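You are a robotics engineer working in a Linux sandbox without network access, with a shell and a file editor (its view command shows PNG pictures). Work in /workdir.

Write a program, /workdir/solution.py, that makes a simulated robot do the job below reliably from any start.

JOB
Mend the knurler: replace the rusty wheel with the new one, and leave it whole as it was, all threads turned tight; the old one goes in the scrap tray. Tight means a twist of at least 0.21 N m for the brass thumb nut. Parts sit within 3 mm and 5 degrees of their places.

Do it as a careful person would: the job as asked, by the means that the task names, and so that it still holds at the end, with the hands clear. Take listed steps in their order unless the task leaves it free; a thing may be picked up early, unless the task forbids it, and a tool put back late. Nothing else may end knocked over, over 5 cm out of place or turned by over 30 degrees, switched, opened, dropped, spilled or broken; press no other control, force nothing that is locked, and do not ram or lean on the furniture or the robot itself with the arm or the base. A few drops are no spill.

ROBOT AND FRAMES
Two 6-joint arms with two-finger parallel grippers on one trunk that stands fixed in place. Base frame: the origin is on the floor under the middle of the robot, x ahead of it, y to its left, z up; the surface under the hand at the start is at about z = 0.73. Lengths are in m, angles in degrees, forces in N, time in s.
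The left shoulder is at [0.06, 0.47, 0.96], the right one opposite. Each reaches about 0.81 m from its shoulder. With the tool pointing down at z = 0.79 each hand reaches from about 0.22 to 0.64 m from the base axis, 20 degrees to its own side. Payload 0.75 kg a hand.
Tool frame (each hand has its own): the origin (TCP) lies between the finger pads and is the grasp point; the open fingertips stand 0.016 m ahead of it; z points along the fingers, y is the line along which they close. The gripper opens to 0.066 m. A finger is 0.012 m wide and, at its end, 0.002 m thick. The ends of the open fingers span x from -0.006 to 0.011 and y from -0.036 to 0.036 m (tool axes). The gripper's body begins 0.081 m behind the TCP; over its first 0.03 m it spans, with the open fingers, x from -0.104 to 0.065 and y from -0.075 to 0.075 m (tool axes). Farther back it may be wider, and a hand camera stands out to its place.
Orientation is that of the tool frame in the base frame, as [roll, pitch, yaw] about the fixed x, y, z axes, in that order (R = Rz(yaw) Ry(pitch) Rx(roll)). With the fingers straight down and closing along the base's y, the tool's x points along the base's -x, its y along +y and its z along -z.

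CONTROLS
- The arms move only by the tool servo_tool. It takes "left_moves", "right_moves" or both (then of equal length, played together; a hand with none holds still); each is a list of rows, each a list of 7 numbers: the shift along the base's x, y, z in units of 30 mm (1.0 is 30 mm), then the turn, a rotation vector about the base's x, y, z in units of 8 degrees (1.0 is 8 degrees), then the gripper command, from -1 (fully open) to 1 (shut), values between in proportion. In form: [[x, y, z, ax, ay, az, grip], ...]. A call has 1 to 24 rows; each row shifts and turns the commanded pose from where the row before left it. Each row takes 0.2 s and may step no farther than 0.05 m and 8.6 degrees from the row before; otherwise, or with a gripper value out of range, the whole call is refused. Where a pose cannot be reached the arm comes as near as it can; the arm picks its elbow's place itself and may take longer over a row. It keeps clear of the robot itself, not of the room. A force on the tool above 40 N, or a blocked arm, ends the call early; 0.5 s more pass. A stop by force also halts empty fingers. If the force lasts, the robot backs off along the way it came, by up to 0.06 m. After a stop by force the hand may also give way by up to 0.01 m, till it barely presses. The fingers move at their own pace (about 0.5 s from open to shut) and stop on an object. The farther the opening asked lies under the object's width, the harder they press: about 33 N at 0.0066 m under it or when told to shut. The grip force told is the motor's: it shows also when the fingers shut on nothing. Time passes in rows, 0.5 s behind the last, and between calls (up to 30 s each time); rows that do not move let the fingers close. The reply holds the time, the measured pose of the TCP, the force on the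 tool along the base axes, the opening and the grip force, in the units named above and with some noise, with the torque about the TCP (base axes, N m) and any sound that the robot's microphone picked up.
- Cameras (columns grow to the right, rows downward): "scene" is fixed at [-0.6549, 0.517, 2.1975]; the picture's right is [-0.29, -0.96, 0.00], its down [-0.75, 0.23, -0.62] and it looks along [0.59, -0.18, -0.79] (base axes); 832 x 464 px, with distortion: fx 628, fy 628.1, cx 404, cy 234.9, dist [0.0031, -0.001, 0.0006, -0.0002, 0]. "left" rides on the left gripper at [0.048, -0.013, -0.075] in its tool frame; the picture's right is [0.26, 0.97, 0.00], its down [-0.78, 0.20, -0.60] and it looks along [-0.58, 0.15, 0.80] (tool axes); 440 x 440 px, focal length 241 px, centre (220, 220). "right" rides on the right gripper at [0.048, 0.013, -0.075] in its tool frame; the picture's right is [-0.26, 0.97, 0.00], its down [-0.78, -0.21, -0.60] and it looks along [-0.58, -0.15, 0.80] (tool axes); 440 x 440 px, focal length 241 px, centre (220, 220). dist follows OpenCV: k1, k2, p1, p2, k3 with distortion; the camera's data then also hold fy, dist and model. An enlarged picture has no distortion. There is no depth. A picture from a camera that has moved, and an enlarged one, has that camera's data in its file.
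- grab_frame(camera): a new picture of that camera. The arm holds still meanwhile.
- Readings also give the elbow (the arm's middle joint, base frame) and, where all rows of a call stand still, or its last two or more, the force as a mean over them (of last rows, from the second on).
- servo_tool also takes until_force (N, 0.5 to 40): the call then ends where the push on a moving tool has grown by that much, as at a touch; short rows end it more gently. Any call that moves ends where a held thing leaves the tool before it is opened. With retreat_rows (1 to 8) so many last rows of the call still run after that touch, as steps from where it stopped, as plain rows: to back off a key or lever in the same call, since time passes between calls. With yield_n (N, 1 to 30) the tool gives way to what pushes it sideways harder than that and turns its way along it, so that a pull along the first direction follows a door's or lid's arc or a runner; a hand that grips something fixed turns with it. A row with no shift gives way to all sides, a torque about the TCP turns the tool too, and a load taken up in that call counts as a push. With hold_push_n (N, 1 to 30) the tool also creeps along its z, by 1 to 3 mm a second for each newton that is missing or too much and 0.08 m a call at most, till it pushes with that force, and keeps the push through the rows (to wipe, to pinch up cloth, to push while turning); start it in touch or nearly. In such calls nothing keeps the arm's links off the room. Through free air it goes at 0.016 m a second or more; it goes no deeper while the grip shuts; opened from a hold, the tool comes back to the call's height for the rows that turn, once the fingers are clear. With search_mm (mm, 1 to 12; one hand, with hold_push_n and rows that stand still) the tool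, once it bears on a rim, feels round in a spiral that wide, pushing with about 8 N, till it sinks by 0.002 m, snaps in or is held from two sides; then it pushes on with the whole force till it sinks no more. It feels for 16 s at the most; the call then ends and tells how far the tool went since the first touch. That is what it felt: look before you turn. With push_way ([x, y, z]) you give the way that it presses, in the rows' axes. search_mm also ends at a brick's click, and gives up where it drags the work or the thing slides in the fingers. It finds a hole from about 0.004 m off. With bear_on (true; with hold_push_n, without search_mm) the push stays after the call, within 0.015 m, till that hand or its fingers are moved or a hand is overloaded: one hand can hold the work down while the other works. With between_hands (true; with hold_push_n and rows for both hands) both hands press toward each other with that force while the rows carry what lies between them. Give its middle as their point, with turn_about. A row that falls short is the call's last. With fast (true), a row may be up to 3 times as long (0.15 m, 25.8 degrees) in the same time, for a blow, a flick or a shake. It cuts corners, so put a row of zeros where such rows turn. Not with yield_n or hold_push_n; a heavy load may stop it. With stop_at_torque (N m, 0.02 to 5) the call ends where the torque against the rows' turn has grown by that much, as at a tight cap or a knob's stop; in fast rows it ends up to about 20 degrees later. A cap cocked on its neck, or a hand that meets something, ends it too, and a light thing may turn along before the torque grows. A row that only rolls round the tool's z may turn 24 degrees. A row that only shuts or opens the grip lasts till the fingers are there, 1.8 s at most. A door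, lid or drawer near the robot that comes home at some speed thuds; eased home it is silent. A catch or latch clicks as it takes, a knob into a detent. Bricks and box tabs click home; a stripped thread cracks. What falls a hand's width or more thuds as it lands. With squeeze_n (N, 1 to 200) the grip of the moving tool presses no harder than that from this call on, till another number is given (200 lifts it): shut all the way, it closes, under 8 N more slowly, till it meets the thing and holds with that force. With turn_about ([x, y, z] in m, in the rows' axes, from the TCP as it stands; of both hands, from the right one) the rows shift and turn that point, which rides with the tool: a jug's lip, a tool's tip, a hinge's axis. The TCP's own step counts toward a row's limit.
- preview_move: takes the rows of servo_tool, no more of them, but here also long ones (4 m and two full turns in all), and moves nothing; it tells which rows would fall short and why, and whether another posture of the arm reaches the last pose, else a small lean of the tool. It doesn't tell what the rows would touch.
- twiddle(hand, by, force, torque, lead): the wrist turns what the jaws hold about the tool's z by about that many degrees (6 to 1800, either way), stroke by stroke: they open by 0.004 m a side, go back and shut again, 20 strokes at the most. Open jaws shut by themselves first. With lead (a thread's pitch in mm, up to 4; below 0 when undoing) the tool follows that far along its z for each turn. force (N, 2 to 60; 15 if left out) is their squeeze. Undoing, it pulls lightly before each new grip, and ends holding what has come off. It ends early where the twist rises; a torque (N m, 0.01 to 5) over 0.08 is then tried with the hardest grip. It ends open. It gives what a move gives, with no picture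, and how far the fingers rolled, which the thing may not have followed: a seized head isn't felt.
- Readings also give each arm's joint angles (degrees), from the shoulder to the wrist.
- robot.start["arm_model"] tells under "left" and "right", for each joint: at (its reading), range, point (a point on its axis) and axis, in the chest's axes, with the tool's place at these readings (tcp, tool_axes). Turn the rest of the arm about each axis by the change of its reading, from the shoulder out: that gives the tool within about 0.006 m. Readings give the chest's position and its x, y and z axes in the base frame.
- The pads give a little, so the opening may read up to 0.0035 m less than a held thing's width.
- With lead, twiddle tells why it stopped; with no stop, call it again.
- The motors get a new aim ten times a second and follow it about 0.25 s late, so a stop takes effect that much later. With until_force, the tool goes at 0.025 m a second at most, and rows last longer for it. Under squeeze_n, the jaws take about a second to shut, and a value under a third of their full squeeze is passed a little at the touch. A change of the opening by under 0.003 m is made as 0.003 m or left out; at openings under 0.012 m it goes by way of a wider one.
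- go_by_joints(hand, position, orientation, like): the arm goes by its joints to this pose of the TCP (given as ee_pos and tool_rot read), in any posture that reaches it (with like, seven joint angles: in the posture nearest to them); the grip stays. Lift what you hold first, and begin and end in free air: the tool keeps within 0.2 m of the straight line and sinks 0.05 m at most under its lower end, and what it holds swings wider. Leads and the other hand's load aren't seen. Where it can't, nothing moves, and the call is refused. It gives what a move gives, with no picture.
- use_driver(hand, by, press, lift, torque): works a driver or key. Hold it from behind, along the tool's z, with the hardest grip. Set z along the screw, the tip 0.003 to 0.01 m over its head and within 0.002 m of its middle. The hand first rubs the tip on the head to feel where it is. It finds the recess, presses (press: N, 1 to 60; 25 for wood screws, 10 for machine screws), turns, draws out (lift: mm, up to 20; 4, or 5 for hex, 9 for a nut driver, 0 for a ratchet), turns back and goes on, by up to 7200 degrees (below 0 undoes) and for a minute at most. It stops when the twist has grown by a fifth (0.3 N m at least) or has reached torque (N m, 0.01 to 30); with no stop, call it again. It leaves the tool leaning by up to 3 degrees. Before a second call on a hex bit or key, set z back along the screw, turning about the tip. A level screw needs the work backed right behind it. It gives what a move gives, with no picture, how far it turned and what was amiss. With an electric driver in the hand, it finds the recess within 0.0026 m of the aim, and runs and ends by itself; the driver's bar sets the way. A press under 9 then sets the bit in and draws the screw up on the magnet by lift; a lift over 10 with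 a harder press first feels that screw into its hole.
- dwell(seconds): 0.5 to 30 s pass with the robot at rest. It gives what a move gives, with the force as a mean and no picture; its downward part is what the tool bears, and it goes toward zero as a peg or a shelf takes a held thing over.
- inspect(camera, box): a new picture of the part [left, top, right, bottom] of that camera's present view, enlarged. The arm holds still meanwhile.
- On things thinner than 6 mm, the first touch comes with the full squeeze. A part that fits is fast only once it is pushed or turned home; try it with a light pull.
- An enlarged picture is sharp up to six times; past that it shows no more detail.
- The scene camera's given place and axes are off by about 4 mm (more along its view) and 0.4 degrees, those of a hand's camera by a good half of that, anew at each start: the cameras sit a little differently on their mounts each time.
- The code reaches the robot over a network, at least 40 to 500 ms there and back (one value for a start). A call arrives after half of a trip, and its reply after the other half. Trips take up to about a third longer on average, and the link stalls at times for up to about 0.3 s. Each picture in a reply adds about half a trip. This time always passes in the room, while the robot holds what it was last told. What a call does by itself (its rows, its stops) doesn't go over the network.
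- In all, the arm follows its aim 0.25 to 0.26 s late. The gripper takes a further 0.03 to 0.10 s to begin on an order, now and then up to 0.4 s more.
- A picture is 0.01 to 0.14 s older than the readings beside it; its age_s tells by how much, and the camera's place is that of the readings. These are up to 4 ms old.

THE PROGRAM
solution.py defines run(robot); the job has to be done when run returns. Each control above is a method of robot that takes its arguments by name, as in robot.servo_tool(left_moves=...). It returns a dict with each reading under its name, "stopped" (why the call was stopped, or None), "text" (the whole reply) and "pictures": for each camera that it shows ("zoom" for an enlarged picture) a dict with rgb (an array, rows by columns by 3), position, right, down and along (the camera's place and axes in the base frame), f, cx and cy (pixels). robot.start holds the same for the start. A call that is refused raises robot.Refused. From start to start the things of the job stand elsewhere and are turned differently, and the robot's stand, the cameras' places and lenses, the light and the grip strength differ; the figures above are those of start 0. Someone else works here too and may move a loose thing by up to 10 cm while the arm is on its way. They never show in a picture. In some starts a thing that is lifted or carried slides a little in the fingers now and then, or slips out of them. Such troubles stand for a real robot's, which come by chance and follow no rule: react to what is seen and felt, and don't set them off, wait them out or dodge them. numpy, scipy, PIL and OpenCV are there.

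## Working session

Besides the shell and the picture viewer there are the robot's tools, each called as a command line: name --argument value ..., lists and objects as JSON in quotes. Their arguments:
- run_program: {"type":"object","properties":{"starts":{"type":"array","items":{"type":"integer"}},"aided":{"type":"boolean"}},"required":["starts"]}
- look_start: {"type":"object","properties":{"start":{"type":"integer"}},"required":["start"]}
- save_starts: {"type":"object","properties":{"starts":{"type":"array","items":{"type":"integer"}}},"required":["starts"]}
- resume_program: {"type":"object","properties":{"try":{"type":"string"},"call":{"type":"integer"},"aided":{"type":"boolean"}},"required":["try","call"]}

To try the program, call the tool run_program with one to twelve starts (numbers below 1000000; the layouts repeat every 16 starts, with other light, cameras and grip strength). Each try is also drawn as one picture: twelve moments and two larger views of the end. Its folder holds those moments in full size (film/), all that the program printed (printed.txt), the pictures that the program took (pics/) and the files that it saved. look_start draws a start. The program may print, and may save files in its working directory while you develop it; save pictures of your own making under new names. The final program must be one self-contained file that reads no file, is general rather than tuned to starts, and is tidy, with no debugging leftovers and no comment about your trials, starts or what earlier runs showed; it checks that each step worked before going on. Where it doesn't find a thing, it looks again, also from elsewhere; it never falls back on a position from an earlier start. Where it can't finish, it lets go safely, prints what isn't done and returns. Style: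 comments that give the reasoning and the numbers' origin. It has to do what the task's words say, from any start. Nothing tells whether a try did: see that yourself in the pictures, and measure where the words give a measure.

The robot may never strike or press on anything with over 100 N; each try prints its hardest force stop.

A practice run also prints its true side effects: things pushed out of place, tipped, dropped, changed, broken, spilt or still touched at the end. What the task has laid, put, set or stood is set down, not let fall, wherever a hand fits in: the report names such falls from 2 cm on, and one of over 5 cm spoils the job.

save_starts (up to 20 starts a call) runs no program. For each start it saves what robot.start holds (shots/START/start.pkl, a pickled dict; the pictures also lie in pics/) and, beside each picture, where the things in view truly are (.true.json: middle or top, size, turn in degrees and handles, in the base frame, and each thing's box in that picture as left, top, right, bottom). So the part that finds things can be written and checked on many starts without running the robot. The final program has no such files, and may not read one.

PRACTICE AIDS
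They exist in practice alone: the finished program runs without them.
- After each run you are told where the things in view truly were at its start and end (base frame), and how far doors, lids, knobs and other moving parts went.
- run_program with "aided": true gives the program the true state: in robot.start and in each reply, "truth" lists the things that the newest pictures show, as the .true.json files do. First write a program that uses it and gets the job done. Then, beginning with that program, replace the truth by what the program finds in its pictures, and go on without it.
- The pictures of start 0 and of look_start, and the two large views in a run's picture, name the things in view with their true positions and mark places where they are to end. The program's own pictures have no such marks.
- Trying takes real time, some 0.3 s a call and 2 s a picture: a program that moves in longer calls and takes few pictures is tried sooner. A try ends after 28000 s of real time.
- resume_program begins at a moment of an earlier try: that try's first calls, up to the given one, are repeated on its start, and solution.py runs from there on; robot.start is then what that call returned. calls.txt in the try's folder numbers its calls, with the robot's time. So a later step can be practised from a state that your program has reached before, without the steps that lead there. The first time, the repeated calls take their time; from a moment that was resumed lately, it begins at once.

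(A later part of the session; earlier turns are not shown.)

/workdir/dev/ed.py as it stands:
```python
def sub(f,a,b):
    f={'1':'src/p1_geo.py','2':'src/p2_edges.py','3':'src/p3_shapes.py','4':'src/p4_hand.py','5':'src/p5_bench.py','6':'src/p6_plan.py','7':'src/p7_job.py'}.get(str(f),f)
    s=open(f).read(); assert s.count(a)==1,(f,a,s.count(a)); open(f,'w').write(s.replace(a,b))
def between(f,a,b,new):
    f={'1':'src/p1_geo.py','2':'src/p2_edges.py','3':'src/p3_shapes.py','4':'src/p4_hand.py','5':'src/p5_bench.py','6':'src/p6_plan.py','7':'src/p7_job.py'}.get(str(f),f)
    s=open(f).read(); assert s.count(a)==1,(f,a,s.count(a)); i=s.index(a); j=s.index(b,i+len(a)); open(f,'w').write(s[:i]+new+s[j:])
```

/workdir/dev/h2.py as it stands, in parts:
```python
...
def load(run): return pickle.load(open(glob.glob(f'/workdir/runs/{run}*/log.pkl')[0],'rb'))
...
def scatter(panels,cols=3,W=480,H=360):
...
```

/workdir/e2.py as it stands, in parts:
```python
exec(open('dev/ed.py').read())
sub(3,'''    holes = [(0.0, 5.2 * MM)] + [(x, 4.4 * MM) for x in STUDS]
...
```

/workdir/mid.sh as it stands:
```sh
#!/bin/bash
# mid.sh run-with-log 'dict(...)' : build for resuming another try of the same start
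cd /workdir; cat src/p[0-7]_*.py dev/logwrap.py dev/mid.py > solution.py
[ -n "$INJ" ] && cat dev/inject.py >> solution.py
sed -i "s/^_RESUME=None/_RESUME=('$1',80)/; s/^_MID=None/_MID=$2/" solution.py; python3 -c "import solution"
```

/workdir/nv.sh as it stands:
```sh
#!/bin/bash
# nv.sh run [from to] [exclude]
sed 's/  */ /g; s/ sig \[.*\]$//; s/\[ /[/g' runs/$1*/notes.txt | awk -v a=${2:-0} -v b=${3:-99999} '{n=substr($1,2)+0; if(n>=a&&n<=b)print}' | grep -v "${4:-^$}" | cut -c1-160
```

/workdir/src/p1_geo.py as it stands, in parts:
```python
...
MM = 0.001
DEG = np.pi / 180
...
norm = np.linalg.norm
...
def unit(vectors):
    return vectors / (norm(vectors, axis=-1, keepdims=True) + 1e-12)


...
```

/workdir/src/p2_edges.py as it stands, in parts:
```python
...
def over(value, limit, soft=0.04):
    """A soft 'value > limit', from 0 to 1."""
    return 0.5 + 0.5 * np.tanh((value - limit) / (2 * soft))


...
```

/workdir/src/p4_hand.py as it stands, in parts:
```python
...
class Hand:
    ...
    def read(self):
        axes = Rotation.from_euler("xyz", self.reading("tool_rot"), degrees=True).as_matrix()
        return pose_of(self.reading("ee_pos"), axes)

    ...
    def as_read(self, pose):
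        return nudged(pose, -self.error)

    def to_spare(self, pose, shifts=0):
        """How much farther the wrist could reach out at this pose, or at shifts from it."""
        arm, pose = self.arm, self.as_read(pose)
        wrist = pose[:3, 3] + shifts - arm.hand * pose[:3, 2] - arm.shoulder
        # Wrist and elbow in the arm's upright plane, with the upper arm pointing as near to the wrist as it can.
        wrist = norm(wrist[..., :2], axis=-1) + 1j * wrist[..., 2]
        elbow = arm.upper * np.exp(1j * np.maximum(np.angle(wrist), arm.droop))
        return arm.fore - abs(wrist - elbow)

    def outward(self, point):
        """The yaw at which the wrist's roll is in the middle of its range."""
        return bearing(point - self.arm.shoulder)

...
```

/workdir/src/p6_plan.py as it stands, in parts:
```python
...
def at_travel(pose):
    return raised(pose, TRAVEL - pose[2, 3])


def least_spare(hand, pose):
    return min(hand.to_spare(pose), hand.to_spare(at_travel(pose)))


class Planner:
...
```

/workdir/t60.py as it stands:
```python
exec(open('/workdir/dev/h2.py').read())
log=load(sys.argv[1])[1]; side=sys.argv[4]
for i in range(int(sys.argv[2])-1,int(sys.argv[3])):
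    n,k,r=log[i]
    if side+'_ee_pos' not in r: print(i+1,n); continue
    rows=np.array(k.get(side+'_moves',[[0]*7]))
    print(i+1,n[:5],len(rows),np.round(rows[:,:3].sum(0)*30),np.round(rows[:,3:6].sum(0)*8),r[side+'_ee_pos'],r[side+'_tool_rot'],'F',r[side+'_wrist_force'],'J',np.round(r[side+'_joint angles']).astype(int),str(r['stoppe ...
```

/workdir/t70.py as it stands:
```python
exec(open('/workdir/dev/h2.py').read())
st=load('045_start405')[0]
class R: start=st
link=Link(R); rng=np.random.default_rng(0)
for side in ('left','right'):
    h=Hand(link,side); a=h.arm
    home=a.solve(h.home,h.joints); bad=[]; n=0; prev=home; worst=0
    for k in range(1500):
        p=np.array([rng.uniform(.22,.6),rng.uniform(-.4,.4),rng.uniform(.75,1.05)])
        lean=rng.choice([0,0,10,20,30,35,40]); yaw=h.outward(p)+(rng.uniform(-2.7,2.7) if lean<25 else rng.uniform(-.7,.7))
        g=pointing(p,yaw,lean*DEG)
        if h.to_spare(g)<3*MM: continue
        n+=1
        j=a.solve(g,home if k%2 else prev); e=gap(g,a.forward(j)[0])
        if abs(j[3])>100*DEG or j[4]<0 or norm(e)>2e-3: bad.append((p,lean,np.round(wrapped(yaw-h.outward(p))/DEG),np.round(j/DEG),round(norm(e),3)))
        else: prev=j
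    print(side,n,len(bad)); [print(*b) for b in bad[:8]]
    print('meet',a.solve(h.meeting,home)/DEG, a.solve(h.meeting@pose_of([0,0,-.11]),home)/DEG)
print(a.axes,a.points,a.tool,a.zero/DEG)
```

```bash
cd /workdir && python3 - <<'E'
exec(open('dev/ed.py').read())
between(4,'''    def to_spare(self, pose, shifts=0):''','''    def outward(self, point):''','''    def wrist_at(self, pose, shifts=0):
        """The wrist's place from the shoulder, as a complex number in the arm's upright plane."""
        pose = self.as_read(pose)
        wrist = pose[:3, 3] + shifts - self.arm.hand * pose[:3, 2] - self.arm.shoulder
        return norm(wrist[..., :2], axis=-1) + 1j * wrist[..., 2]

    def to_spare(self, pose, shifts=0):
        """How much farther the wrist could reach out at this pose, or at shifts from it: the upper
        arm points as near to the wrist as it can."""
        arm, wrist = self.arm, self.wrist_at(pose, shifts)
        elbow = arm.upper * np.exp(1j * np.maximum(np.angle(wrist), arm.droop))
        return arm.fore - abs(wrist - elbow)

    def bend(self, pose):
        """How much steeper than the forearm the tool points down at this pose."""
        arm, wrist = self.arm, self.wrist_at(pose)
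        corner = (abs(wrist) ** 2 + arm.fore ** 2 - arm.upper ** 2) / (2 * abs(wrist) * arm.fore)
        outward = unit((pose[:3, 3] - arm.shoulder) * [1, 1, 0])
        return np.angle(wrist) - np.arccos(min(corner, 1)) - np.arctan2(pose[2, 2], pose[:3, 2] @ outward)

''')
sub(6,'''def least_spare(hand, pose):
    return min(hand.to_spare(pose), hand.to_spare(at_travel(pose)))
''','''def least_spare(hand, pose):
    """There is none where the tool nearly lines up with the forearm, since the wrist would flip over."""
    return min(hand.to_spare(pose), hand.to_spare(at_travel(pose))) if hand.bend(pose) > 20 * DEG else 0.0
''')
sub('t70.py',"if h.to_spare(g)<3*MM: continue","if h.to_spare(g)<3*MM or h.bend(g)<20*DEG: continue")
sub('t70.py',"else: prev=j","else: prev=j; D.append((j[4]-h.bend(g))/DEG if abs(j[3])<.2 else 0)")
sub('t70.py',"bad=[]; n=0","bad=[]; D=[]; n=0")
sub('t70.py',"print(side,n,len(bad));","print(side,n,len(bad),min(D),max(D));")
sub('t70.py',"print(a.axes,a.points,a.tool,a.zero/DEG)","")
E
python3 t70.py; ./nv.sh 045_start404 262 284;  python3 t60.py 045_start404 273 280 left; ./mid.sh 045_start415 "dict(knurler=(.427,.035,-90),hand=1,step=1,recover='nut0',things=dict(nut0=(.427,-.023,.791,0)))"
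```

```text
left 640 0 -0.10170137938356183 1.5759058880148182
meet [ 45.02  16.55 110.45 121.05  55.65  -1.87] [ 30.69   6.27 125.95 111.74  67.84  -1.59]
right 649 0 -0.056283080447938456 1.5372689135972128
meet [ 45.03  16.54 110.45 121.11  55.59  88.11] [ 30.7    6.26 125.96 111.79  67.78  88.41]
[262] grip a thumb nut left 0.0281 [0.18 -0. 0.01 0. 0.45 0. ] 33.6
[263] lifted 0.0281 [-1.39 -1.03 1.48 0.54 0.25 0.29] [1.1, 0.6, -4.0]
[265] fix left False True 0.8356 349 err [1.48 2.31 -4.13 5.03 0.46 0.23]
[266] held a thumb nut 0.8474 56 [0.54 0.05 1.17 -0.01 2.6 0. ]
[269] fix left False True 0.7266 390 err [-0.23 3.77 -4.5 4.97 0.31 0.09]
[269] close [-1.65 1.43 -0.37 -0.06 -0.14 -0.15]
[270] fix left False True 0.7171 392 err [-0.18 3.74 -4.52 4.94 0.34 0.06]
[270] close [0.04 -0.04 -0.02 -0.03 0.03 -0.02]
[278] lined T [0.88 -1.06 3.1 -0.01 -1.26 -0.04]
[279] SETBACK the left hand was stopped: stopped in row 3 (left hand): the force on the tool passed its limit at 40 N (the readings are from after the stop); th
[281] leg a thumb nut left 0.07431 lean 3.048 True take None put [-147.29 61.55 0. ] -45
[284] held a thumb nut 0.8048 54 [0.85 -0.01 2.52 0.01 3.63 -0. ]
273 servo 1 [1. 0. 3.] [ 0. -0.  0.] [0.3725, 0.0339, 0.8304] [178.6, 7.8, 89.7] F [2.1, -1.9, -3.0] J [ 53  40   0  74   4  59 -39] None 
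274 servo 3 [ -5.   6. -20.] [2. 1. 0.] [0.3728, 0.0345, 0.8288] [178.4, 7.7, 90.0] F [0.9, -1.5, 0.5] J [ 53  40   0  74   4  58 -39] None 
275 servo 2 [ 1. -3.  9.] [-1. -0. -0.] [0.3708, 0.0354, 0.8279] [178.9, 7.5, 90.2] F [-1.0, 1.5, -0.6] J [ 53  40   0  75   4  59 -39] None 
276 servo 1 [ 1. -1.  0.] [-0. -0. -0.] [0.3709, 0.0355, 0.828] [178.9, 7.5, 89.9] F [-3.1, 2.9, -1.9] J [ 53  40   0  75   4  59 -39] None 
277 servo 1 [ 1. -1.  0.] [-0. -0.  0.] [0.3725, 0.0343, 0.8282] [178.5, 7.9, 89.9] F [-0.4, -0.1, -0.2] J [ 53  40   0  75   4  58 -39] None 
278 servo 1 [-1.  1. -0.] [ 0.  0. -0.] [0.3728, 0.0339, 0.8283] [178.4, 8.0, 89.8] F [2.2, -3.4, -0.7] J [ 53  40   0  75   4  58 -39] None 
279 servo 3 [ -3.   3. -16.] [1. 1. 0.] [0.371, 0.0342, 0.8255] [178.7, 7.4, 89.6] F [-0.9, 0.6, -1.5] J [ 53  40   0  74   4  58 -39] stopped in row 3 (left hand):  
280 servo 2 [ 1. -2. 38.] [-1. -1.  0.] [0.3709, 0.035, 0.8517] [178.9, 7.5, 89.8] F [-0.9, 1.4, -4.1] J [ 53  38   0  73   4  62 -39] None 
```

resume_program --try "044_start415" --call 50

```text
start 415: the program ran to its end; ended at 696 s after 290 calls; force stops 0; side effects: none; picture: runs/050_start415/film.png
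truly, at the start (base frame, m): bronze bush middle [0.427, 0.035, 0.751], turned -90.0 degrees; new wheel middle [0.345, 0.153, 0.741], turned 38.0 degrees; yellow bridge middle [0.427, 0.035, 0.786], turned -90.0 degrees; brass thumb nut middle [0.427, 0.093, 0.799], turned -90.0 degrees; brass thumb nut middle [0.427, -0.023, 0.799], turned -90.0 degrees; rusty wheel middle [0.427, 0.035, 0.769], turned -90.0 degrees; scrap tray top [0.389, -0.131, 0.734], turned 99.0 degrees; leaflet middle [0.582, 0.144, 0.863], turned -90.0 degrees; stirrers middle [0.312, 0.34, 0.738], turned -6.0 degrees; scrap tray middle [0.389, -0.131, 0.745], turned -81.0 degrees; black lids middle [0.437, 0.34, 0.738], turned -90.0 degrees; sample box right front ear middle [0.306, 0.43, 0.731], turned to -0.0 degrees (shut 90.0, open 0.0); sample box right side middle [0.408, 0.43, 0.731], turned to 0.0 degrees (shut 90.0, open 0.0)
truly, at the end (base frame, m): bronze bush middle [0.427, 0.035, 0.751], turned -90.0 degrees; new wheel middle [0.427, 0.035, 0.769], turned -22.0 degrees; yellow bridge middle [0.427, 0.035, 0.786], turned -90.0 degrees; brass thumb nut middle [0.427, 0.093, 0.799], turned -123.0 degrees; brass thumb nut middle [0.427, -0.023, 0.799], turned -80.0 degrees; rusty wheel middle [0.393, -0.131, 0.745], turned -58.0 degrees; scrap tray top [0.389, -0.131, 0.734], turned 99.0 degrees; stirrers middle [0.312, 0.34, 0.738], turned -6.0 degrees; sample box right front ear middle [0.306, 0.43, 0.731], turned to -0.0 degrees (shut 90.0, open 0.0); sample box right side middle [0.408, 0.43, 0.731], turned to 0.0 degrees (shut 90.0, open 0.0); sample box wall top middle [0.281, 0.55, 0.731], turned to -0.0 degrees (shut 90.0, open 0.0); sample box front wall middle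 [0.308, 0.55, 0.731], turned to -0.0 degrees (shut 90.0, open 0.0); black lids middle [0.437, 0.34, 0.738], turned -90.0 degrees; blue plug middle [0.455, -0.444, 0.737], turned 180.0 degrees; sample box middle [0.408, 0.55, 0.731], turned -90.0 degrees; red plug middle [0.495, -0.408, 0.737], turned 180.0 degrees
truly, parts that move: sample box right front ear turns from 90 (shut) to 0 (open) degrees: -0 at the start, -0 to -0 on the way, -0 at the end; sample box right side turns from 90 (shut) to 0 (open) degrees: 0 at the start, 0 to 0 on the way, 0 at the end; sample box wall top turns from 90 (shut) to 0 (open) degrees: -0 at the start, -0 to -0 on the way, -0 at the end; sample box inner wall turns from 90 (shut) to 0 (open) degrees: 0 at the start, 0 to 0 on the way, 0 at the end; sample box front wall turns from 90 (shut) to 0 (open) degrees: -0 at the start, -0 to -0 on the way, -0 at the end; sample box right back ear turns from 90 (shut) to 0 (open) degrees: 0 at the start, 0 to 0 on the way, 0 at the end; sample box right lid wing turns from 90 (shut) to 0 (open) degrees: 0 at the start, 0 to 0 on the way, 0 at the end; sample box left front ear turns from 90 (shut) to 0 (open) degrees: -0 at the start, -0 to -0 on the way, -0 at the end
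Trying again: a thumb nut no longer lies as it did
```

```bash
cd /workdir && ./nv.sh 050_start415 15 60 "regrip\|stroke" | cut -c1-140; python3 - <<'E'
import glob,pickle
calls=[l.split() for l in open('runs/044_start415/calls.txt')]
pics=[f.split('/')[-1][:-4] for f in sorted(glob.glob('runs/044_start415/pics/*.png'))][3:]
it=iter(pics); p=0; out=[]
for c in calls:
    d=float(c[1])-p; p=float(c[1])
    s=next(it) if c[3] in('grab_frame','inspect') else '%s%.1f'%(c[3][0],d)
    if 42<=int(c[0])<=86: out.append(c[0]+':'+s)
print(' '.join(out))
print(pickle.load(open('runs/050_start415/mid.pkl','rb'))['state']['text'][:100])
E
```

```text
[16] calibrate right 0.956 [-1.12 -0.53 -0.43 -0.04 0.04 0.07]
[17] fix right True True 0.7406 480 err [-11.1 12.56 -2.43 -4.19 -4.79 -1.96]
[18] check the scrap tray Tray 0.9333 195 [0.84 -1.07 1.04 0.11 -0.01 -2.38]
[18] anchor [424.15 34.75] 87.22 [array([1.29, -3.25, 0.19, -1.61, -1.6 , 3.24]), array([1.29, -3.25, 0.19, -1.61, -1.6 , 3.24]), array([-1.
[18] found the new wheel [348.14 155.99 729.01] 3.308
[18] found the scrap tray [378.21 -128.91 731.04] -83.07
[24] fix right True True 0.7587 439 err [-0.13 10.22 -2.81 -4.04 -5.13 0.83]
[25] check a thumb nut Nut 0.9222 72 [1.54 0.08 3.68 -0.03 -0.11 0. ]
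[27] fix right False True 0.9203 341 err [-3.35 6.39 -4.58 -4.35 -5.14 3.23]
[35] pull 13.79 0.602 [3.0, 2.4, -2.8] 0.0281
[35] leg a thumb nut right 0.1471 lean 0.6735 True take None put [-59.26 91.38 0. ] 60
[39] held a thumb nut 0.7628 54 [2.4 -0.16 -2.53 0.03 -1.47 0. ]
[41] press 4 {} None [-4.2, -4.6, 7.5] 0.0281
[41] down a thumb nut [-0.69 0.28 -0.71 0.09 -0.16 -0.69]
[47] fix left False True 0.792 304 err [-3.15 -6.21 0.13 -1.2 -1.4 3.17]
42:s4.1 43:s4.6 44:s1.1 45:s1.9 46:s4.1 47:s2.0 48:s1.2 49:s1.4 50:s1.0 51:g1.1 52:s5.6 53:s1.6 54:071_right 55:072_zoom 56:s3.1 57:075_zoom 58:s1.6 59:s1.2 60:s3.1 61:s1.4 62:s1.6 63:s1.5 64:s4.0 65:s2.0 66:s4.5 67:s1.4 68:s1.1 69:s1.4 70:s1.4 71:s1.4 72:s3.6 73:095_right 74:096_zoom 75:097_zoom 76:098_zoom 77:099_zoom 78:100_zoom 79:101_zoom 80:102_zoom 81:103_zoom 82:s3.4 83:s3.6 84:107_zoom 85:s1.9 86:s1.0
clock: 100.0
left_ee_pos: [0.2629, 0.3993, 1.0032]
left_tool_rot: [178.8, -0.4, 179.7]
left_wrist_fo
```

```bash
cd /workdir && cat > t71.py <<'E'
exec(open('/workdir/dev/h2.py').read())
X=[]
for f in sorted(glob.glob('runs/0[2-5]*/notes.txt')):
    if f<'runs/029': continue
    L=open(f).read().split('\n')
    for i,l in enumerate(L):
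        m=re.match(r'\[(\d+)\] pull (\S+) (\S+) \[(.*)\] (\S+)',l)
        if m:
            fz=float(m.group(4).split(',')[2]); start='started' in L[i-1]
            X.append((float(m.group(3)),-fz,float(m.group(2)),start,f[5:-10],m.group(1)))
A=np.array([x[:4] for x in X],float); free=A[:,0]>A[:,1]/22
scatter([('ratio vs F',A[:,1],A[:,0],free+2*A[:,3]),('ratio vs pull',A[:,2],A[:,0],free+2*A[:,3])],2,W=560,H=420)
for x in sorted(X,key=lambda x:abs(x[0]-x[1]/22))[:10]: print(x)
print(len(X),free.sum())
E
python3 t71.py; cat > solution.py <<'E'
def run(robot):
    s=robot.start
    print(s['right_joint angles'], s['right_ee_pos'], s['right_wrist_force'], s['right_width'], s['stopped'])
    r=robot.dwell(seconds=1)
    print(r['right_ee_pos'], r['right_wrist_force'])
E
```

```text
(0.28, 5.1, 13.57, True, '032_start85', '300')
(0.2763, 4.5, 12.31, True, '036_start231', '292')
(0.2702, 4.1, 14.06, False, '036_start231', '48')
(0.3675, 4.6, 13.6, True, '032_start83', '197')
(0.3739, 4.2, 13.1, False, '035_start216', '82')
(0.3891, 3.6, 13.11, True, '032_start81', '248')
(0.4435, 4.6, 13.53, False, '036_start229', '76')
(0.4674, 5.0, 12.84, False, '035_start217', '84')
(0.4203, 3.7, 12.13, True, '040_start308', '232')
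(0.4793, 4.8, 13.98, False, '040_start318', '47')
294 157
```

View /workdir/pics/m.png

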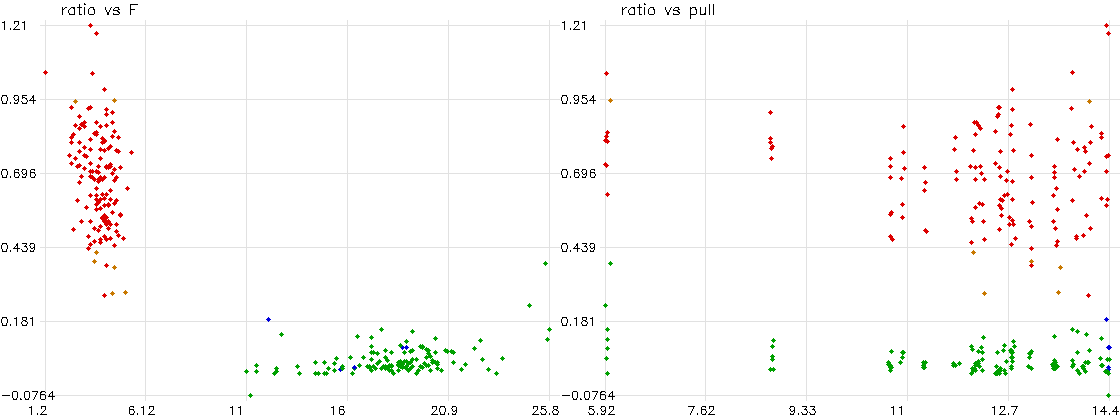

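resume_program --try "044_start415" --call 65

```text
start 415: the program ran to its end; ended at 131 s after 1 calls; force stops 0; side effects: kn nut1 is still touched; picture: runs/051_start415/film.png
truly, at the start (base frame, m): bronze bush middle [0.427, 0.035, 0.751], turned -90.0 degrees; new wheel middle [0.345, 0.153, 0.741], turned 38.0 degrees; yellow bridge middle [0.427, 0.035, 0.786], turned -90.0 degrees; brass thumb nut middle [0.427, 0.093, 0.799], turned -90.0 degrees; brass thumb nut middle [0.427, -0.023, 0.799], turned -90.0 degrees; rusty wheel middle [0.427, 0.035, 0.769], turned -90.0 degrees; scrap tray top [0.389, -0.131, 0.734], turned 99.0 degrees; leaflet middle [0.582, 0.144, 0.863], turned -90.0 degrees; stirrers middle [0.312, 0.34, 0.738], turned -6.0 degrees; scrap tray middle [0.389, -0.131, 0.745], turned -81.0 degrees; black lids middle [0.437, 0.34, 0.738], turned -90.0 degrees; sample box right front ear middle [0.306, 0.43, 0.731], turned to -0.0 degrees (shut 90.0, open 0.0); sample box right side middle [0.408, 0.43, 0.731], turned to 0.0 degrees (shut 90.0, open 0.0)
truly, at the end (base frame, m): bronze bush middle [0.427, 0.035, 0.751], turned -90.0 degrees; new wheel middle [0.345, 0.153, 0.741], turned 38.0 degrees; yellow bridge middle [0.427, 0.035, 0.786], turned -90.0 degrees; brass thumb nut middle [0.427, 0.093, 0.799], turned -90.0 degrees; brass thumb nut middle [0.441, -0.014, 0.817], turned -115.0 degrees; rusty wheel middle [0.427, 0.035, 0.769], turned -90.0 degrees; scrap tray top [0.389, -0.131, 0.734], turned 99.0 degrees; scrap tray middle [0.389, -0.131, 0.745], turned -81.0 degrees; leaflet middle [0.582, 0.144, 0.863], turned -90.0 degrees; stirrers middle [0.312, 0.34, 0.738], turned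 -6.0 degrees; sample box right front ear middle [0.306, 0.43, 0.731], turned to -0.0 degrees (shut 90.0, open 0.0); sample box right side middle [0.408, 0.43, 0.731], turned to 0.0 degrees (shut 90.0, open 0.0); sample box inner wall middle [0.255, 0.55, 0.731], turned to 0.0 degrees (shut 90.0, open 0.0); sample box wall top middle [0.281, 0.55, 0.731], turned to -0.0 degrees (shut 90.0, open 0.0); sample box front wall middle [0.308, 0.55, 0.731], turned to -0.0 degrees (shut 90.0, open 0.0); black lids middle [0.437, 0.34, 0.738], turned -90.0 degrees
truly, parts that move: sample box right front ear turns from 90 (shut) to 0 (open) degrees: -0 at the start, -0 to -0 on the way, -0 at the end; sample box right side turns from 90 (shut) to 0 (open) degrees: 0 at the start, 0 to 0 on the way, 0 at the end; sample box inner wall turns from 90 (shut) to 0 (open) degrees: 0 at the start, 0 to 0 on the way, 0 at the end; sample box wall top turns from 90 (shut) to 0 (open) degrees: -0 at the start, -0 to -0 on the way, -0 at the end; sample box front wall turns from 90 (shut) to 0 (open) degrees: -0 at the start, -0 to -0 on the way, -0 at the end
[48.3, 53.8, 0.0, 46.6, 6.0, 79.3, -160.8] [0.4267, -0.028, 0.8366] [-1.2, -0.7, -4.1] 0.0248 None
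[0.4265, -0.0279, 0.8376] [-0.3, -0.1, -3.5]
```

```bash
cd /workdir && wc -l src/*.py && cat src/p0_doc.py && cat src/p4_hand.py
```

```text
    7 src/p0_doc.py
  151 src/p1_geo.py
  201 src/p2_edges.py
  230 src/p3_shapes.py
  335 src/p4_hand.py
  217 src/p5_bench.py
  150 src/p6_plan.py
  549 src/p7_job.py
 1840 total
"""Mend the knurler: take off its two thumb nuts and the bridge, lay the rusty wheel in the scrap
tray, put the new wheel on the axle, put the bridge back and turn the nuts tight.

The hands are read some millimetres and degrees off, more than the parts' holes allow. So before each
fine step a hand's camera fits the edges of the fixed knurler, which gives that hand's error there.
Each step is checked by sight or touch, and begun anew if a part has slipped or has been moved.
"""


# ---------------------------------------------------------------- one arm

class Arm:
    """Kinematics from the robot's arm model; the place of a seventh joint in it is empty."""

    def __init__(self, start, side):
        model, chest = start["arm_model"][side], np.array(start["chest position"])
        self.used = norm(model["axis"], axis=1) > 0.5
        self.zero = np.radians(model["at"])[self.used]
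        self.low, self.high = np.radians(model["range"])[self.used].T
        self.axes = unit(np.array(model["axis"])[self.used])
        self.points = np.array(model["point"])[self.used] + chest
        self.tool = pose_of(model["tcp"] + chest, square_up(np.transpose(model["tool_axes"])))
        self.shoulder = self.points[1]
        self.upper, self.fore, self.hand = norm(np.diff([*self.points[[1, 2, 4]], self.tool[:3, 3]], axis=0), axis=1)
        # The upper arm's slope at the shoulder's stop.
        to_stop = turn(self.axes[1] * (self.high - self.zero)[1])
        self.droop = np.arcsin(UP @ to_stop @ unit(self.points[2] - self.shoulder))

    def forward(self, joints):
        """The tool's pose, and how it changes with each joint."""
        pose, axes, points = np.eye(4), [], []
        for axis, point, twist in zip(self.axes, self.points, turn(self.axes * (joints - self.zero)[:, None])):
            axes.append(pose[:3, :3] @ axis)
            points.append(carry(pose, point))
            pose = pose @ pose_of(point - twist @ point, twist)
        pose = pose @ self.tool
        return pose, np.vstack([np.cross(axes, pose[:3, 3] - points).T, np.transpose(axes)])

    def solve(self, goal, joints):
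        for _ in range(60):
            pose, slopes = self.forward(joints)
            miss = gap(goal, pose)
            if norm(miss) < 2e-5:
                break
            step = np.linalg.solve(slopes.T @ slopes + 1e-5 * np.eye(6), slopes.T @ miss)
            joints = joints + step * min(1, 0.3 / abs(step).max())
            joints[:5] = np.clip(joints, self.low, self.high)[:5]
        joints = np.r_[joints[:5], wrapped(joints[5])]
        return np.clip(joints, self.low, self.high)


class Hand:
    """An arm with its gripper and camera. Poses given to it and told by it are true ones: the
    difference from the motors' readings is kept in self.error and measured on the knurler."""

    OPEN = 66 * MM
    # Half of each joint's dead band, measured by rocking the joints, and taken a little small.
    BAND = np.array([0.2, 0.7, 0.4, 0.03, 0.03, 0.03]) * DEG

    def __init__(self, link, side):
        self.link, self.side = link, side
        self.arm = Arm(link.robot.start, side)
        self.blank = View(link.robot.start["pictures"][side])
        # The camera is read at this place in the tool's frame (found by rolling the wrist), but for a
        # shift of a millimetre or so that stays fixed in the base frame.
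        place = np.array([47.7, -12.6 if side == "left" else 12.6, -75.2]) * MM
        self.mount = self.camera = pose_of(place, self.read[:3, :3].T @ self.blank.pose[:3, :3])
        self.unshift = self.read @ self.mount @ inverse(self.blank.pose)
        self.roll_sign = np.sign(self.arm.axes[5] @ -self.arm.tool[:3, 2])
        self.error = np.zeros(6)
        self.gains = np.ones(3)
        self.calibrated = self.fixed = False
        self.grip = -1.0
        # In front of its shoulder and high up, it is clear of the work and of the other hand.
        self.home = pointing([0.27, 0.85 * self.arm.shoulder[1], 1.0], 0)
        # The hands meet high over the middle, facing each other; both rolled alike, their fingers cross.
        facing = np.array([0, -np.sign(self.arm.shoulder[1]), 0])
        self.meeting = turned(pose_of([0.33, 0, 1.05], np.column_stack([UP, np.cross(facing, UP), facing])), 45 * DEG)
        # The commanded joint angles, and how much of them went into the dead bands.
        self.guess_aim(0.0)

    def reading(self, name):
        return self.link.state[f"{self.side}_{name}"]

    @property
    def read(self):
        axes = Rotation.from_euler("xyz", self.reading("tool_rot"), degrees=True).as_matrix()
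        return pose_of(self.reading("ee_pos"), axes)

    @property
    def pose(self):
        return nudged(self.read, self.error)

    @property
    def joints(self):
        """The joints' readings are coarser than the tool's, so they only seed the solution."""
        return self.arm.solve(self.read, np.radians(self.reading("joint angles"))[self.arm.used])

    @property
    def width(self):
        return self.reading("width")

    @property
    def rolled(self):
        """The wrist's roll from the middle of its range, anticlockwise seen from above."""
        return self.roll_sign * self.joints[5]

    def as_read(self, pose):
        return nudged(pose, -self.error)

    def wrist_at(self, pose, shifts=0):
        """The wrist's place from the shoulder, as a complex number in the arm's upright plane."""
        pose = self.as_read(pose)
        wrist = pose[:3, 3] + shifts - self.arm.hand * pose[:3, 2] - self.arm.shoulder
        return norm(wrist[..., :2], axis=-1) + 1j * wrist[..., 2]

    def to_spare(self, pose, shifts=0):
        """How much farther the wrist could reach out at this pose, or at shifts from it: the upper
        arm points as near to the wrist as it can."""
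        arm, wrist = self.arm, self.wrist_at(pose, shifts)
        elbow = arm.upper * np.exp(1j * np.maximum(np.angle(wrist), arm.droop))
        return arm.fore - abs(wrist - elbow)

    def bend(self, pose):
        """How much steeper than the forearm the tool points down at this pose."""
        arm, wrist = self.arm, self.wrist_at(pose)
        corner = (abs(wrist) ** 2 + arm.fore ** 2 - arm.upper ** 2) / (2 * abs(wrist) * arm.fore)
        outward = unit((pose[:3, 3] - arm.shoulder) * [1, 1, 0])
        return np.angle(wrist) - np.arccos(min(corner, 1)) - np.arctan2(pose[2, 2], pose[:3, 2] @ outward)

    def outward(self, point):
        """The yaw at which the wrist's roll is in the middle of its range."""
        return bearing(point - self.arm.shoulder)

    def off(self, goal, point=(0, 0, 0)):
        """The change that would bring this point of the tool to its place at the goal."""
        return gap(goal @ pose_of(point), self.pose @ pose_of(point))

    # -- moving

    def guess_aim(self, lead):
        """A stop, a shortfall or a press leaves the command unknown: take it to lead the joints as it did before."""
        self.aim, self.slack, self.unsure = self.joints + lead, np.zeros(6), True

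    def go_by_joints(self, goal):
        """Afterwards the command is known exactly."""
        joints = self.arm.solve(self.as_read(goal), self.joints)
        pose = self.arm.forward(joints)[0]
        like = np.zeros(7)
        like[self.arm.used] = np.degrees(joints)
        angles = Rotation.from_matrix(pose[:3, :3]).as_euler("xyz", degrees=True)
        try:
            stopped = self.link.call("go_by_joints", hand=self.side, position=pose[:3, 3].tolist(),
                                     orientation=angles.tolist(), like=like.tolist())["stopped"]
        except self.link.robot.Refused:
            return self.go(goal)
        if stopped:
            self.guess_aim(0.0)
            raise Setback(f"the {self.side} hand was stopped: {stopped}")
        self.aim, self.slack, self.unsure = joints, np.zeros(6), False

    def regain_aim(self):
        """In free air, replace a guessed command by a known one: 10 mm higher, since the arm sags by
        that much, and well within reach."""
        if self.unsure:
            pose = raised(self.pose, 10 * MM)
            inward = unit((self.arm.shoulder - pose[:3, 3]) * [1, 1, 0])
            self.go_by_joints(pose_of(inward * max(0, 20 * MM - self.to_spare(pose))) @ pose)

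    def rows_for(self, change, pace, turning):
        """Rows that change the joints by this much, with the tool on a straight line. A joint only
        follows once its command has crossed the dead band, so that part is added. At the band's edge
        it would creep on, so the command of one that is to rest goes to the middle."""
        moving = abs(change) > 0.25 * self.BAND
        slack = moving * np.sign(change) * self.BAND
        start = self.aim
        self.aim = np.clip(start + moving * change + slack - self.slack, self.arm.low + DEG, self.arm.high - DEG)
        self.slack = slack
        first, last = (self.arm.forward(joints)[0][:3, 3] for joints in (start, self.aim))
        count = max(1, int(np.ceil(norm(last - first) / pace)), int(abs(self.aim - start)[5] / (30 * DEG)))
        while True:
            poses = [pose_of(first + share * (last - first),
                             self.arm.forward(start + share * (self.aim - start))[0][:3, :3])
                     for share in np.linspace(0, 1, count + 1)]
            steps = np.array([gap(after, before) for before, after in zip(poses, poses[1:])])
            widest = norm(steps[:, 3:], axis=1).max()
            if widest <= turning:
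                return [[*row, self.grip] for row in (steps / np.repeat([30 * MM, 8 * DEG], 3)).tolist()]
            count = int(np.ceil(count * widest / turning))

    def drive(self, change, width=None, pace=30 * MM, turning=8 * DEG, **options):
        """Set the fingers, then change the joints by this much. Tells whether a torque stopped it."""
        rows, lead = [], self.aim - self.joints
        # The long rows of a roll, and the row that waits for the fingers, may do nothing else.
        if width is not None or not change[:5].any():
            rows = self.rows_for(np.zeros(6), pace, turning)
        if width is not None:
            self.grip = float(np.clip(1 - 2 * width / self.OPEN, -1, 1))
            rows.append([0.0] * 6 + [self.grip])
        if change.any():
            rows += self.rows_for(change, pace, turning)
        for first in range(0, len(rows), 24):
            moves = {f"{self.side}_moves": rows[first:first + 24]}
            reply = self.link.call("servo_tool", **moves, **options)
            stopped = reply["stopped"]
            if stopped or "out of reach" in reply["text"]:
                self.guess_aim(lead)
                if stopped and "torque" not in stopped:
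                    raise Setback(f"the {self.side} hand was stopped: {stopped}")
                return bool(stopped)
        return False

    def set_width(self, width):
        self.drive(np.zeros(6), width)

    def go(self, goal, **options):
        """One move to the goal, good to a few millimetres."""
        joints = self.joints
        self.drive(self.arm.solve(self.as_read(goal), joints) - joints, **options)

    def rise(self, height, **options):
        self.go(raised(self.pose, height), **options)

    def roll(self, angle, **options):
        """Turn the wrist alone, in the long rows that a pure roll may have."""
        return self.drive(np.array([0, 0, 0, 0, 0, self.roll_sign * angle]), **{"turning": 22 * DEG, **options})

    def creep(self, goal, point, height=1 * MM):
        """A fine step. Shoulder and elbow stick, so they only set the height, and the wrist swings
        the point into place as long as that tilts the tool by no more than 1.2 degrees."""
        miss, joints = self.off(goal, point), self.joints
        pose, slopes = self.arm.forward(joints)
        slopes[:3] += np.cross(slopes[3:].T, pose[:3, :3] @ point).T
        change = np.zeros(6)
        if abs(miss[2]) > height:
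            change = self.arm.solve(raised(pose, miss[2]), joints) - joints
        # The wrist scatters by about 0.7 mm a move, so a little less than the whole miss is asked.
        swing = 0.85 * np.linalg.solve(slopes[[0, 1, 5], 3:], miss[[0, 1, 5]])
        if norm(miss[3:5] - slopes[3:5, 3:] @ swing) > 1.2 * DEG:
            self.go(goal, pace=8 * MM)
        else:
            self.drive(change + np.r_[0, 0, 0, swing], pace=8 * MM)

    def settle(self, goal, point, across, height, yaw, steps=6):
        """Creep until the point is this near to its place, or the steps are used up."""
        for _ in range(steps):
            miss = self.off(goal, point)
            if norm(miss[:2]) < across and abs(miss[2]) < height and abs(miss[5]) < yaw:
                return
            self.creep(goal, point, height)

    def press(self, force, depth=0.0, **options):
        """Sink till the tool bears this force, or by about depth: it goes 3 mm a row in free air."""
        rows = {f"{self.side}_moves": [[0.0] * 6 + [self.grip]] * (3 + int(depth / (3 * MM)))}
        lead = self.aim - self.joints
        self.link.call("servo_tool", **rows, hold_push_n=force, push_way=[0, 0, -1], **options)
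        note('press', force, options, str(self.link.state['stopped'])[:60], self.reading('wrist_force'), self.width)
        self.guess_aim(lead)

    def gives(self):
        """Try what the fingers hold with a pull of about 20 N. The arm is the softer the farther it
        reaches: 4 N a mm at 0.25 m from the shoulder, 1.3 N at 0.55 m. A free thing follows by a
        third of the way or more, and friction then reads as 5 N at most."""
        before = self.pose[2, 3]
        pull = 0.024 * norm((self.pose[:3, 3] - self.arm.shoulder)[:2])
        self.rise(pull, pace=4 * MM)
        note('pull', pull / MM, (self.pose[2, 3] - before) / pull, self.reading('wrist_force'), self.width)
        return (self.pose[2, 3] - before) / pull > -self.reading("wrist_force")[2] / 22

    # -- seeing

    def would_see(self, pose):
        """The camera's field at this tool pose, with the fingers as they are."""
        return self.blank.placed(self.camera).without(Gripper(self.width).hulls()).placed(pose @ self.camera)

    def look(self, points=None):
        """A picture, enlarged to the part that holds these points if any are given."""
        if points is None:
            picture = self.link.call("grab_frame", camera=self.side)["pictures"][self.side]
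        else:
            picture = self.link.enlarge(self.side, self.blank.placed(self.pose @ self.camera), points)
        view = View(picture, self.gains)
        view.hand, view.read = self, self.unshift @ view.pose @ inverse(self.mount)
        return self.corrected(view.placed(self.camera).without(Gripper(self.width).hulls()))

    def corrected(self, view):
        return view.placed(nudged(view.read, self.error) @ self.camera)

    def learn(self, view):
        """Take the error from a view whose true pose is known."""
        self.error, self.fixed = gap(view.pose @ inverse(self.camera), view.read), True

    def balance(self):
        """Take out the camera's colour cast. In the middle of the table the wood is warmer than paper
        and steel, and commoner than any other warm colour."""
        view = self.look()
        middle = np.meshgrid(np.linspace(0.2, 0.5, 40), np.linspace(-0.2, 0.25, 60), TABLE)
        pixels = view.pixels(np.stack(middle, -1)[:, :, 0])
        seen = np.stack(against_wood(view, pixels), -1)[view.shows(pixels)]
        seen = seen[seen[:, 2] > -1]
        if len(seen) > 100:
            warmth = seen[:, 0] - seen[:, 1]
            seen = seen[warmth > np.median(warmth) - 0.05]
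            alike = norm((seen[:, None] - seen[::10]) / [0.04, 0.04, 0.25], axis=-1) < 1
            red, blue, light = np.median(seen[alike[:, alike.sum(0).argmax()]], 0)
            self.gains /= np.exp(np.array([red, 0, blue]) - (red + blue) / 3 + light)
        note('balance', self.side, len(seen), self.gains)

    def calibrate(self):
        """The camera sits a little off its given place: find where, from the fingertips."""
        fingers = Gripper(self.width)
        views = [self.look(carry(self.pose, tip + np.array([[-13, -13, 0], [13, 13, 0]]) * MM)).placed(self.camera)
                 for tip in fingers.both([0, 3, 10])]
        for view in views:
            view.covered[:] = 0
        start = np.mean([slide(view, fingers, np.eye(4), 7 * MM) for view in views], 0)
        found = fit(views, fingers, np.eye(4), spread(3, 3, 0.15, 0.15), start, reach=3 * MM)
        note('calibrate', self.side, found.share, mmdeg(gap(found.pose, np.eye(4))))
        if found.share > 0.6:
            self.camera, self.calibrated = inverse(found.pose) @ self.camera, True


class Link:
    """The robot, with its latest readings."""

    def __init__(self, robot):
        self.robot, self.state = robot, robot.start

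    def call(self, control, **arguments):
        reply = getattr(self.robot, control)(**arguments)
        if "left_ee_pos" in reply:
            self.state = reply
        return reply

    def enlarge(self, camera, whole, points):
        """An enlarged picture round the points; whole is the camera's full view."""
        pixels = np.clip(whole.pixels(points), 0, whole.size)
        low, high = pixels.min(0), pixels.max(0)
        size = whole.size * np.clip(((high - low) / whole.size).max(), 1 / 6, 1)
        corner = np.clip((low + high - size) / 2, 0, whole.size - size)
        edges = [int(value) for value in (*corner, *(corner + size))]
        return self.call("inspect", camera=camera, box=edges)["pictures"]["zoom"]
```

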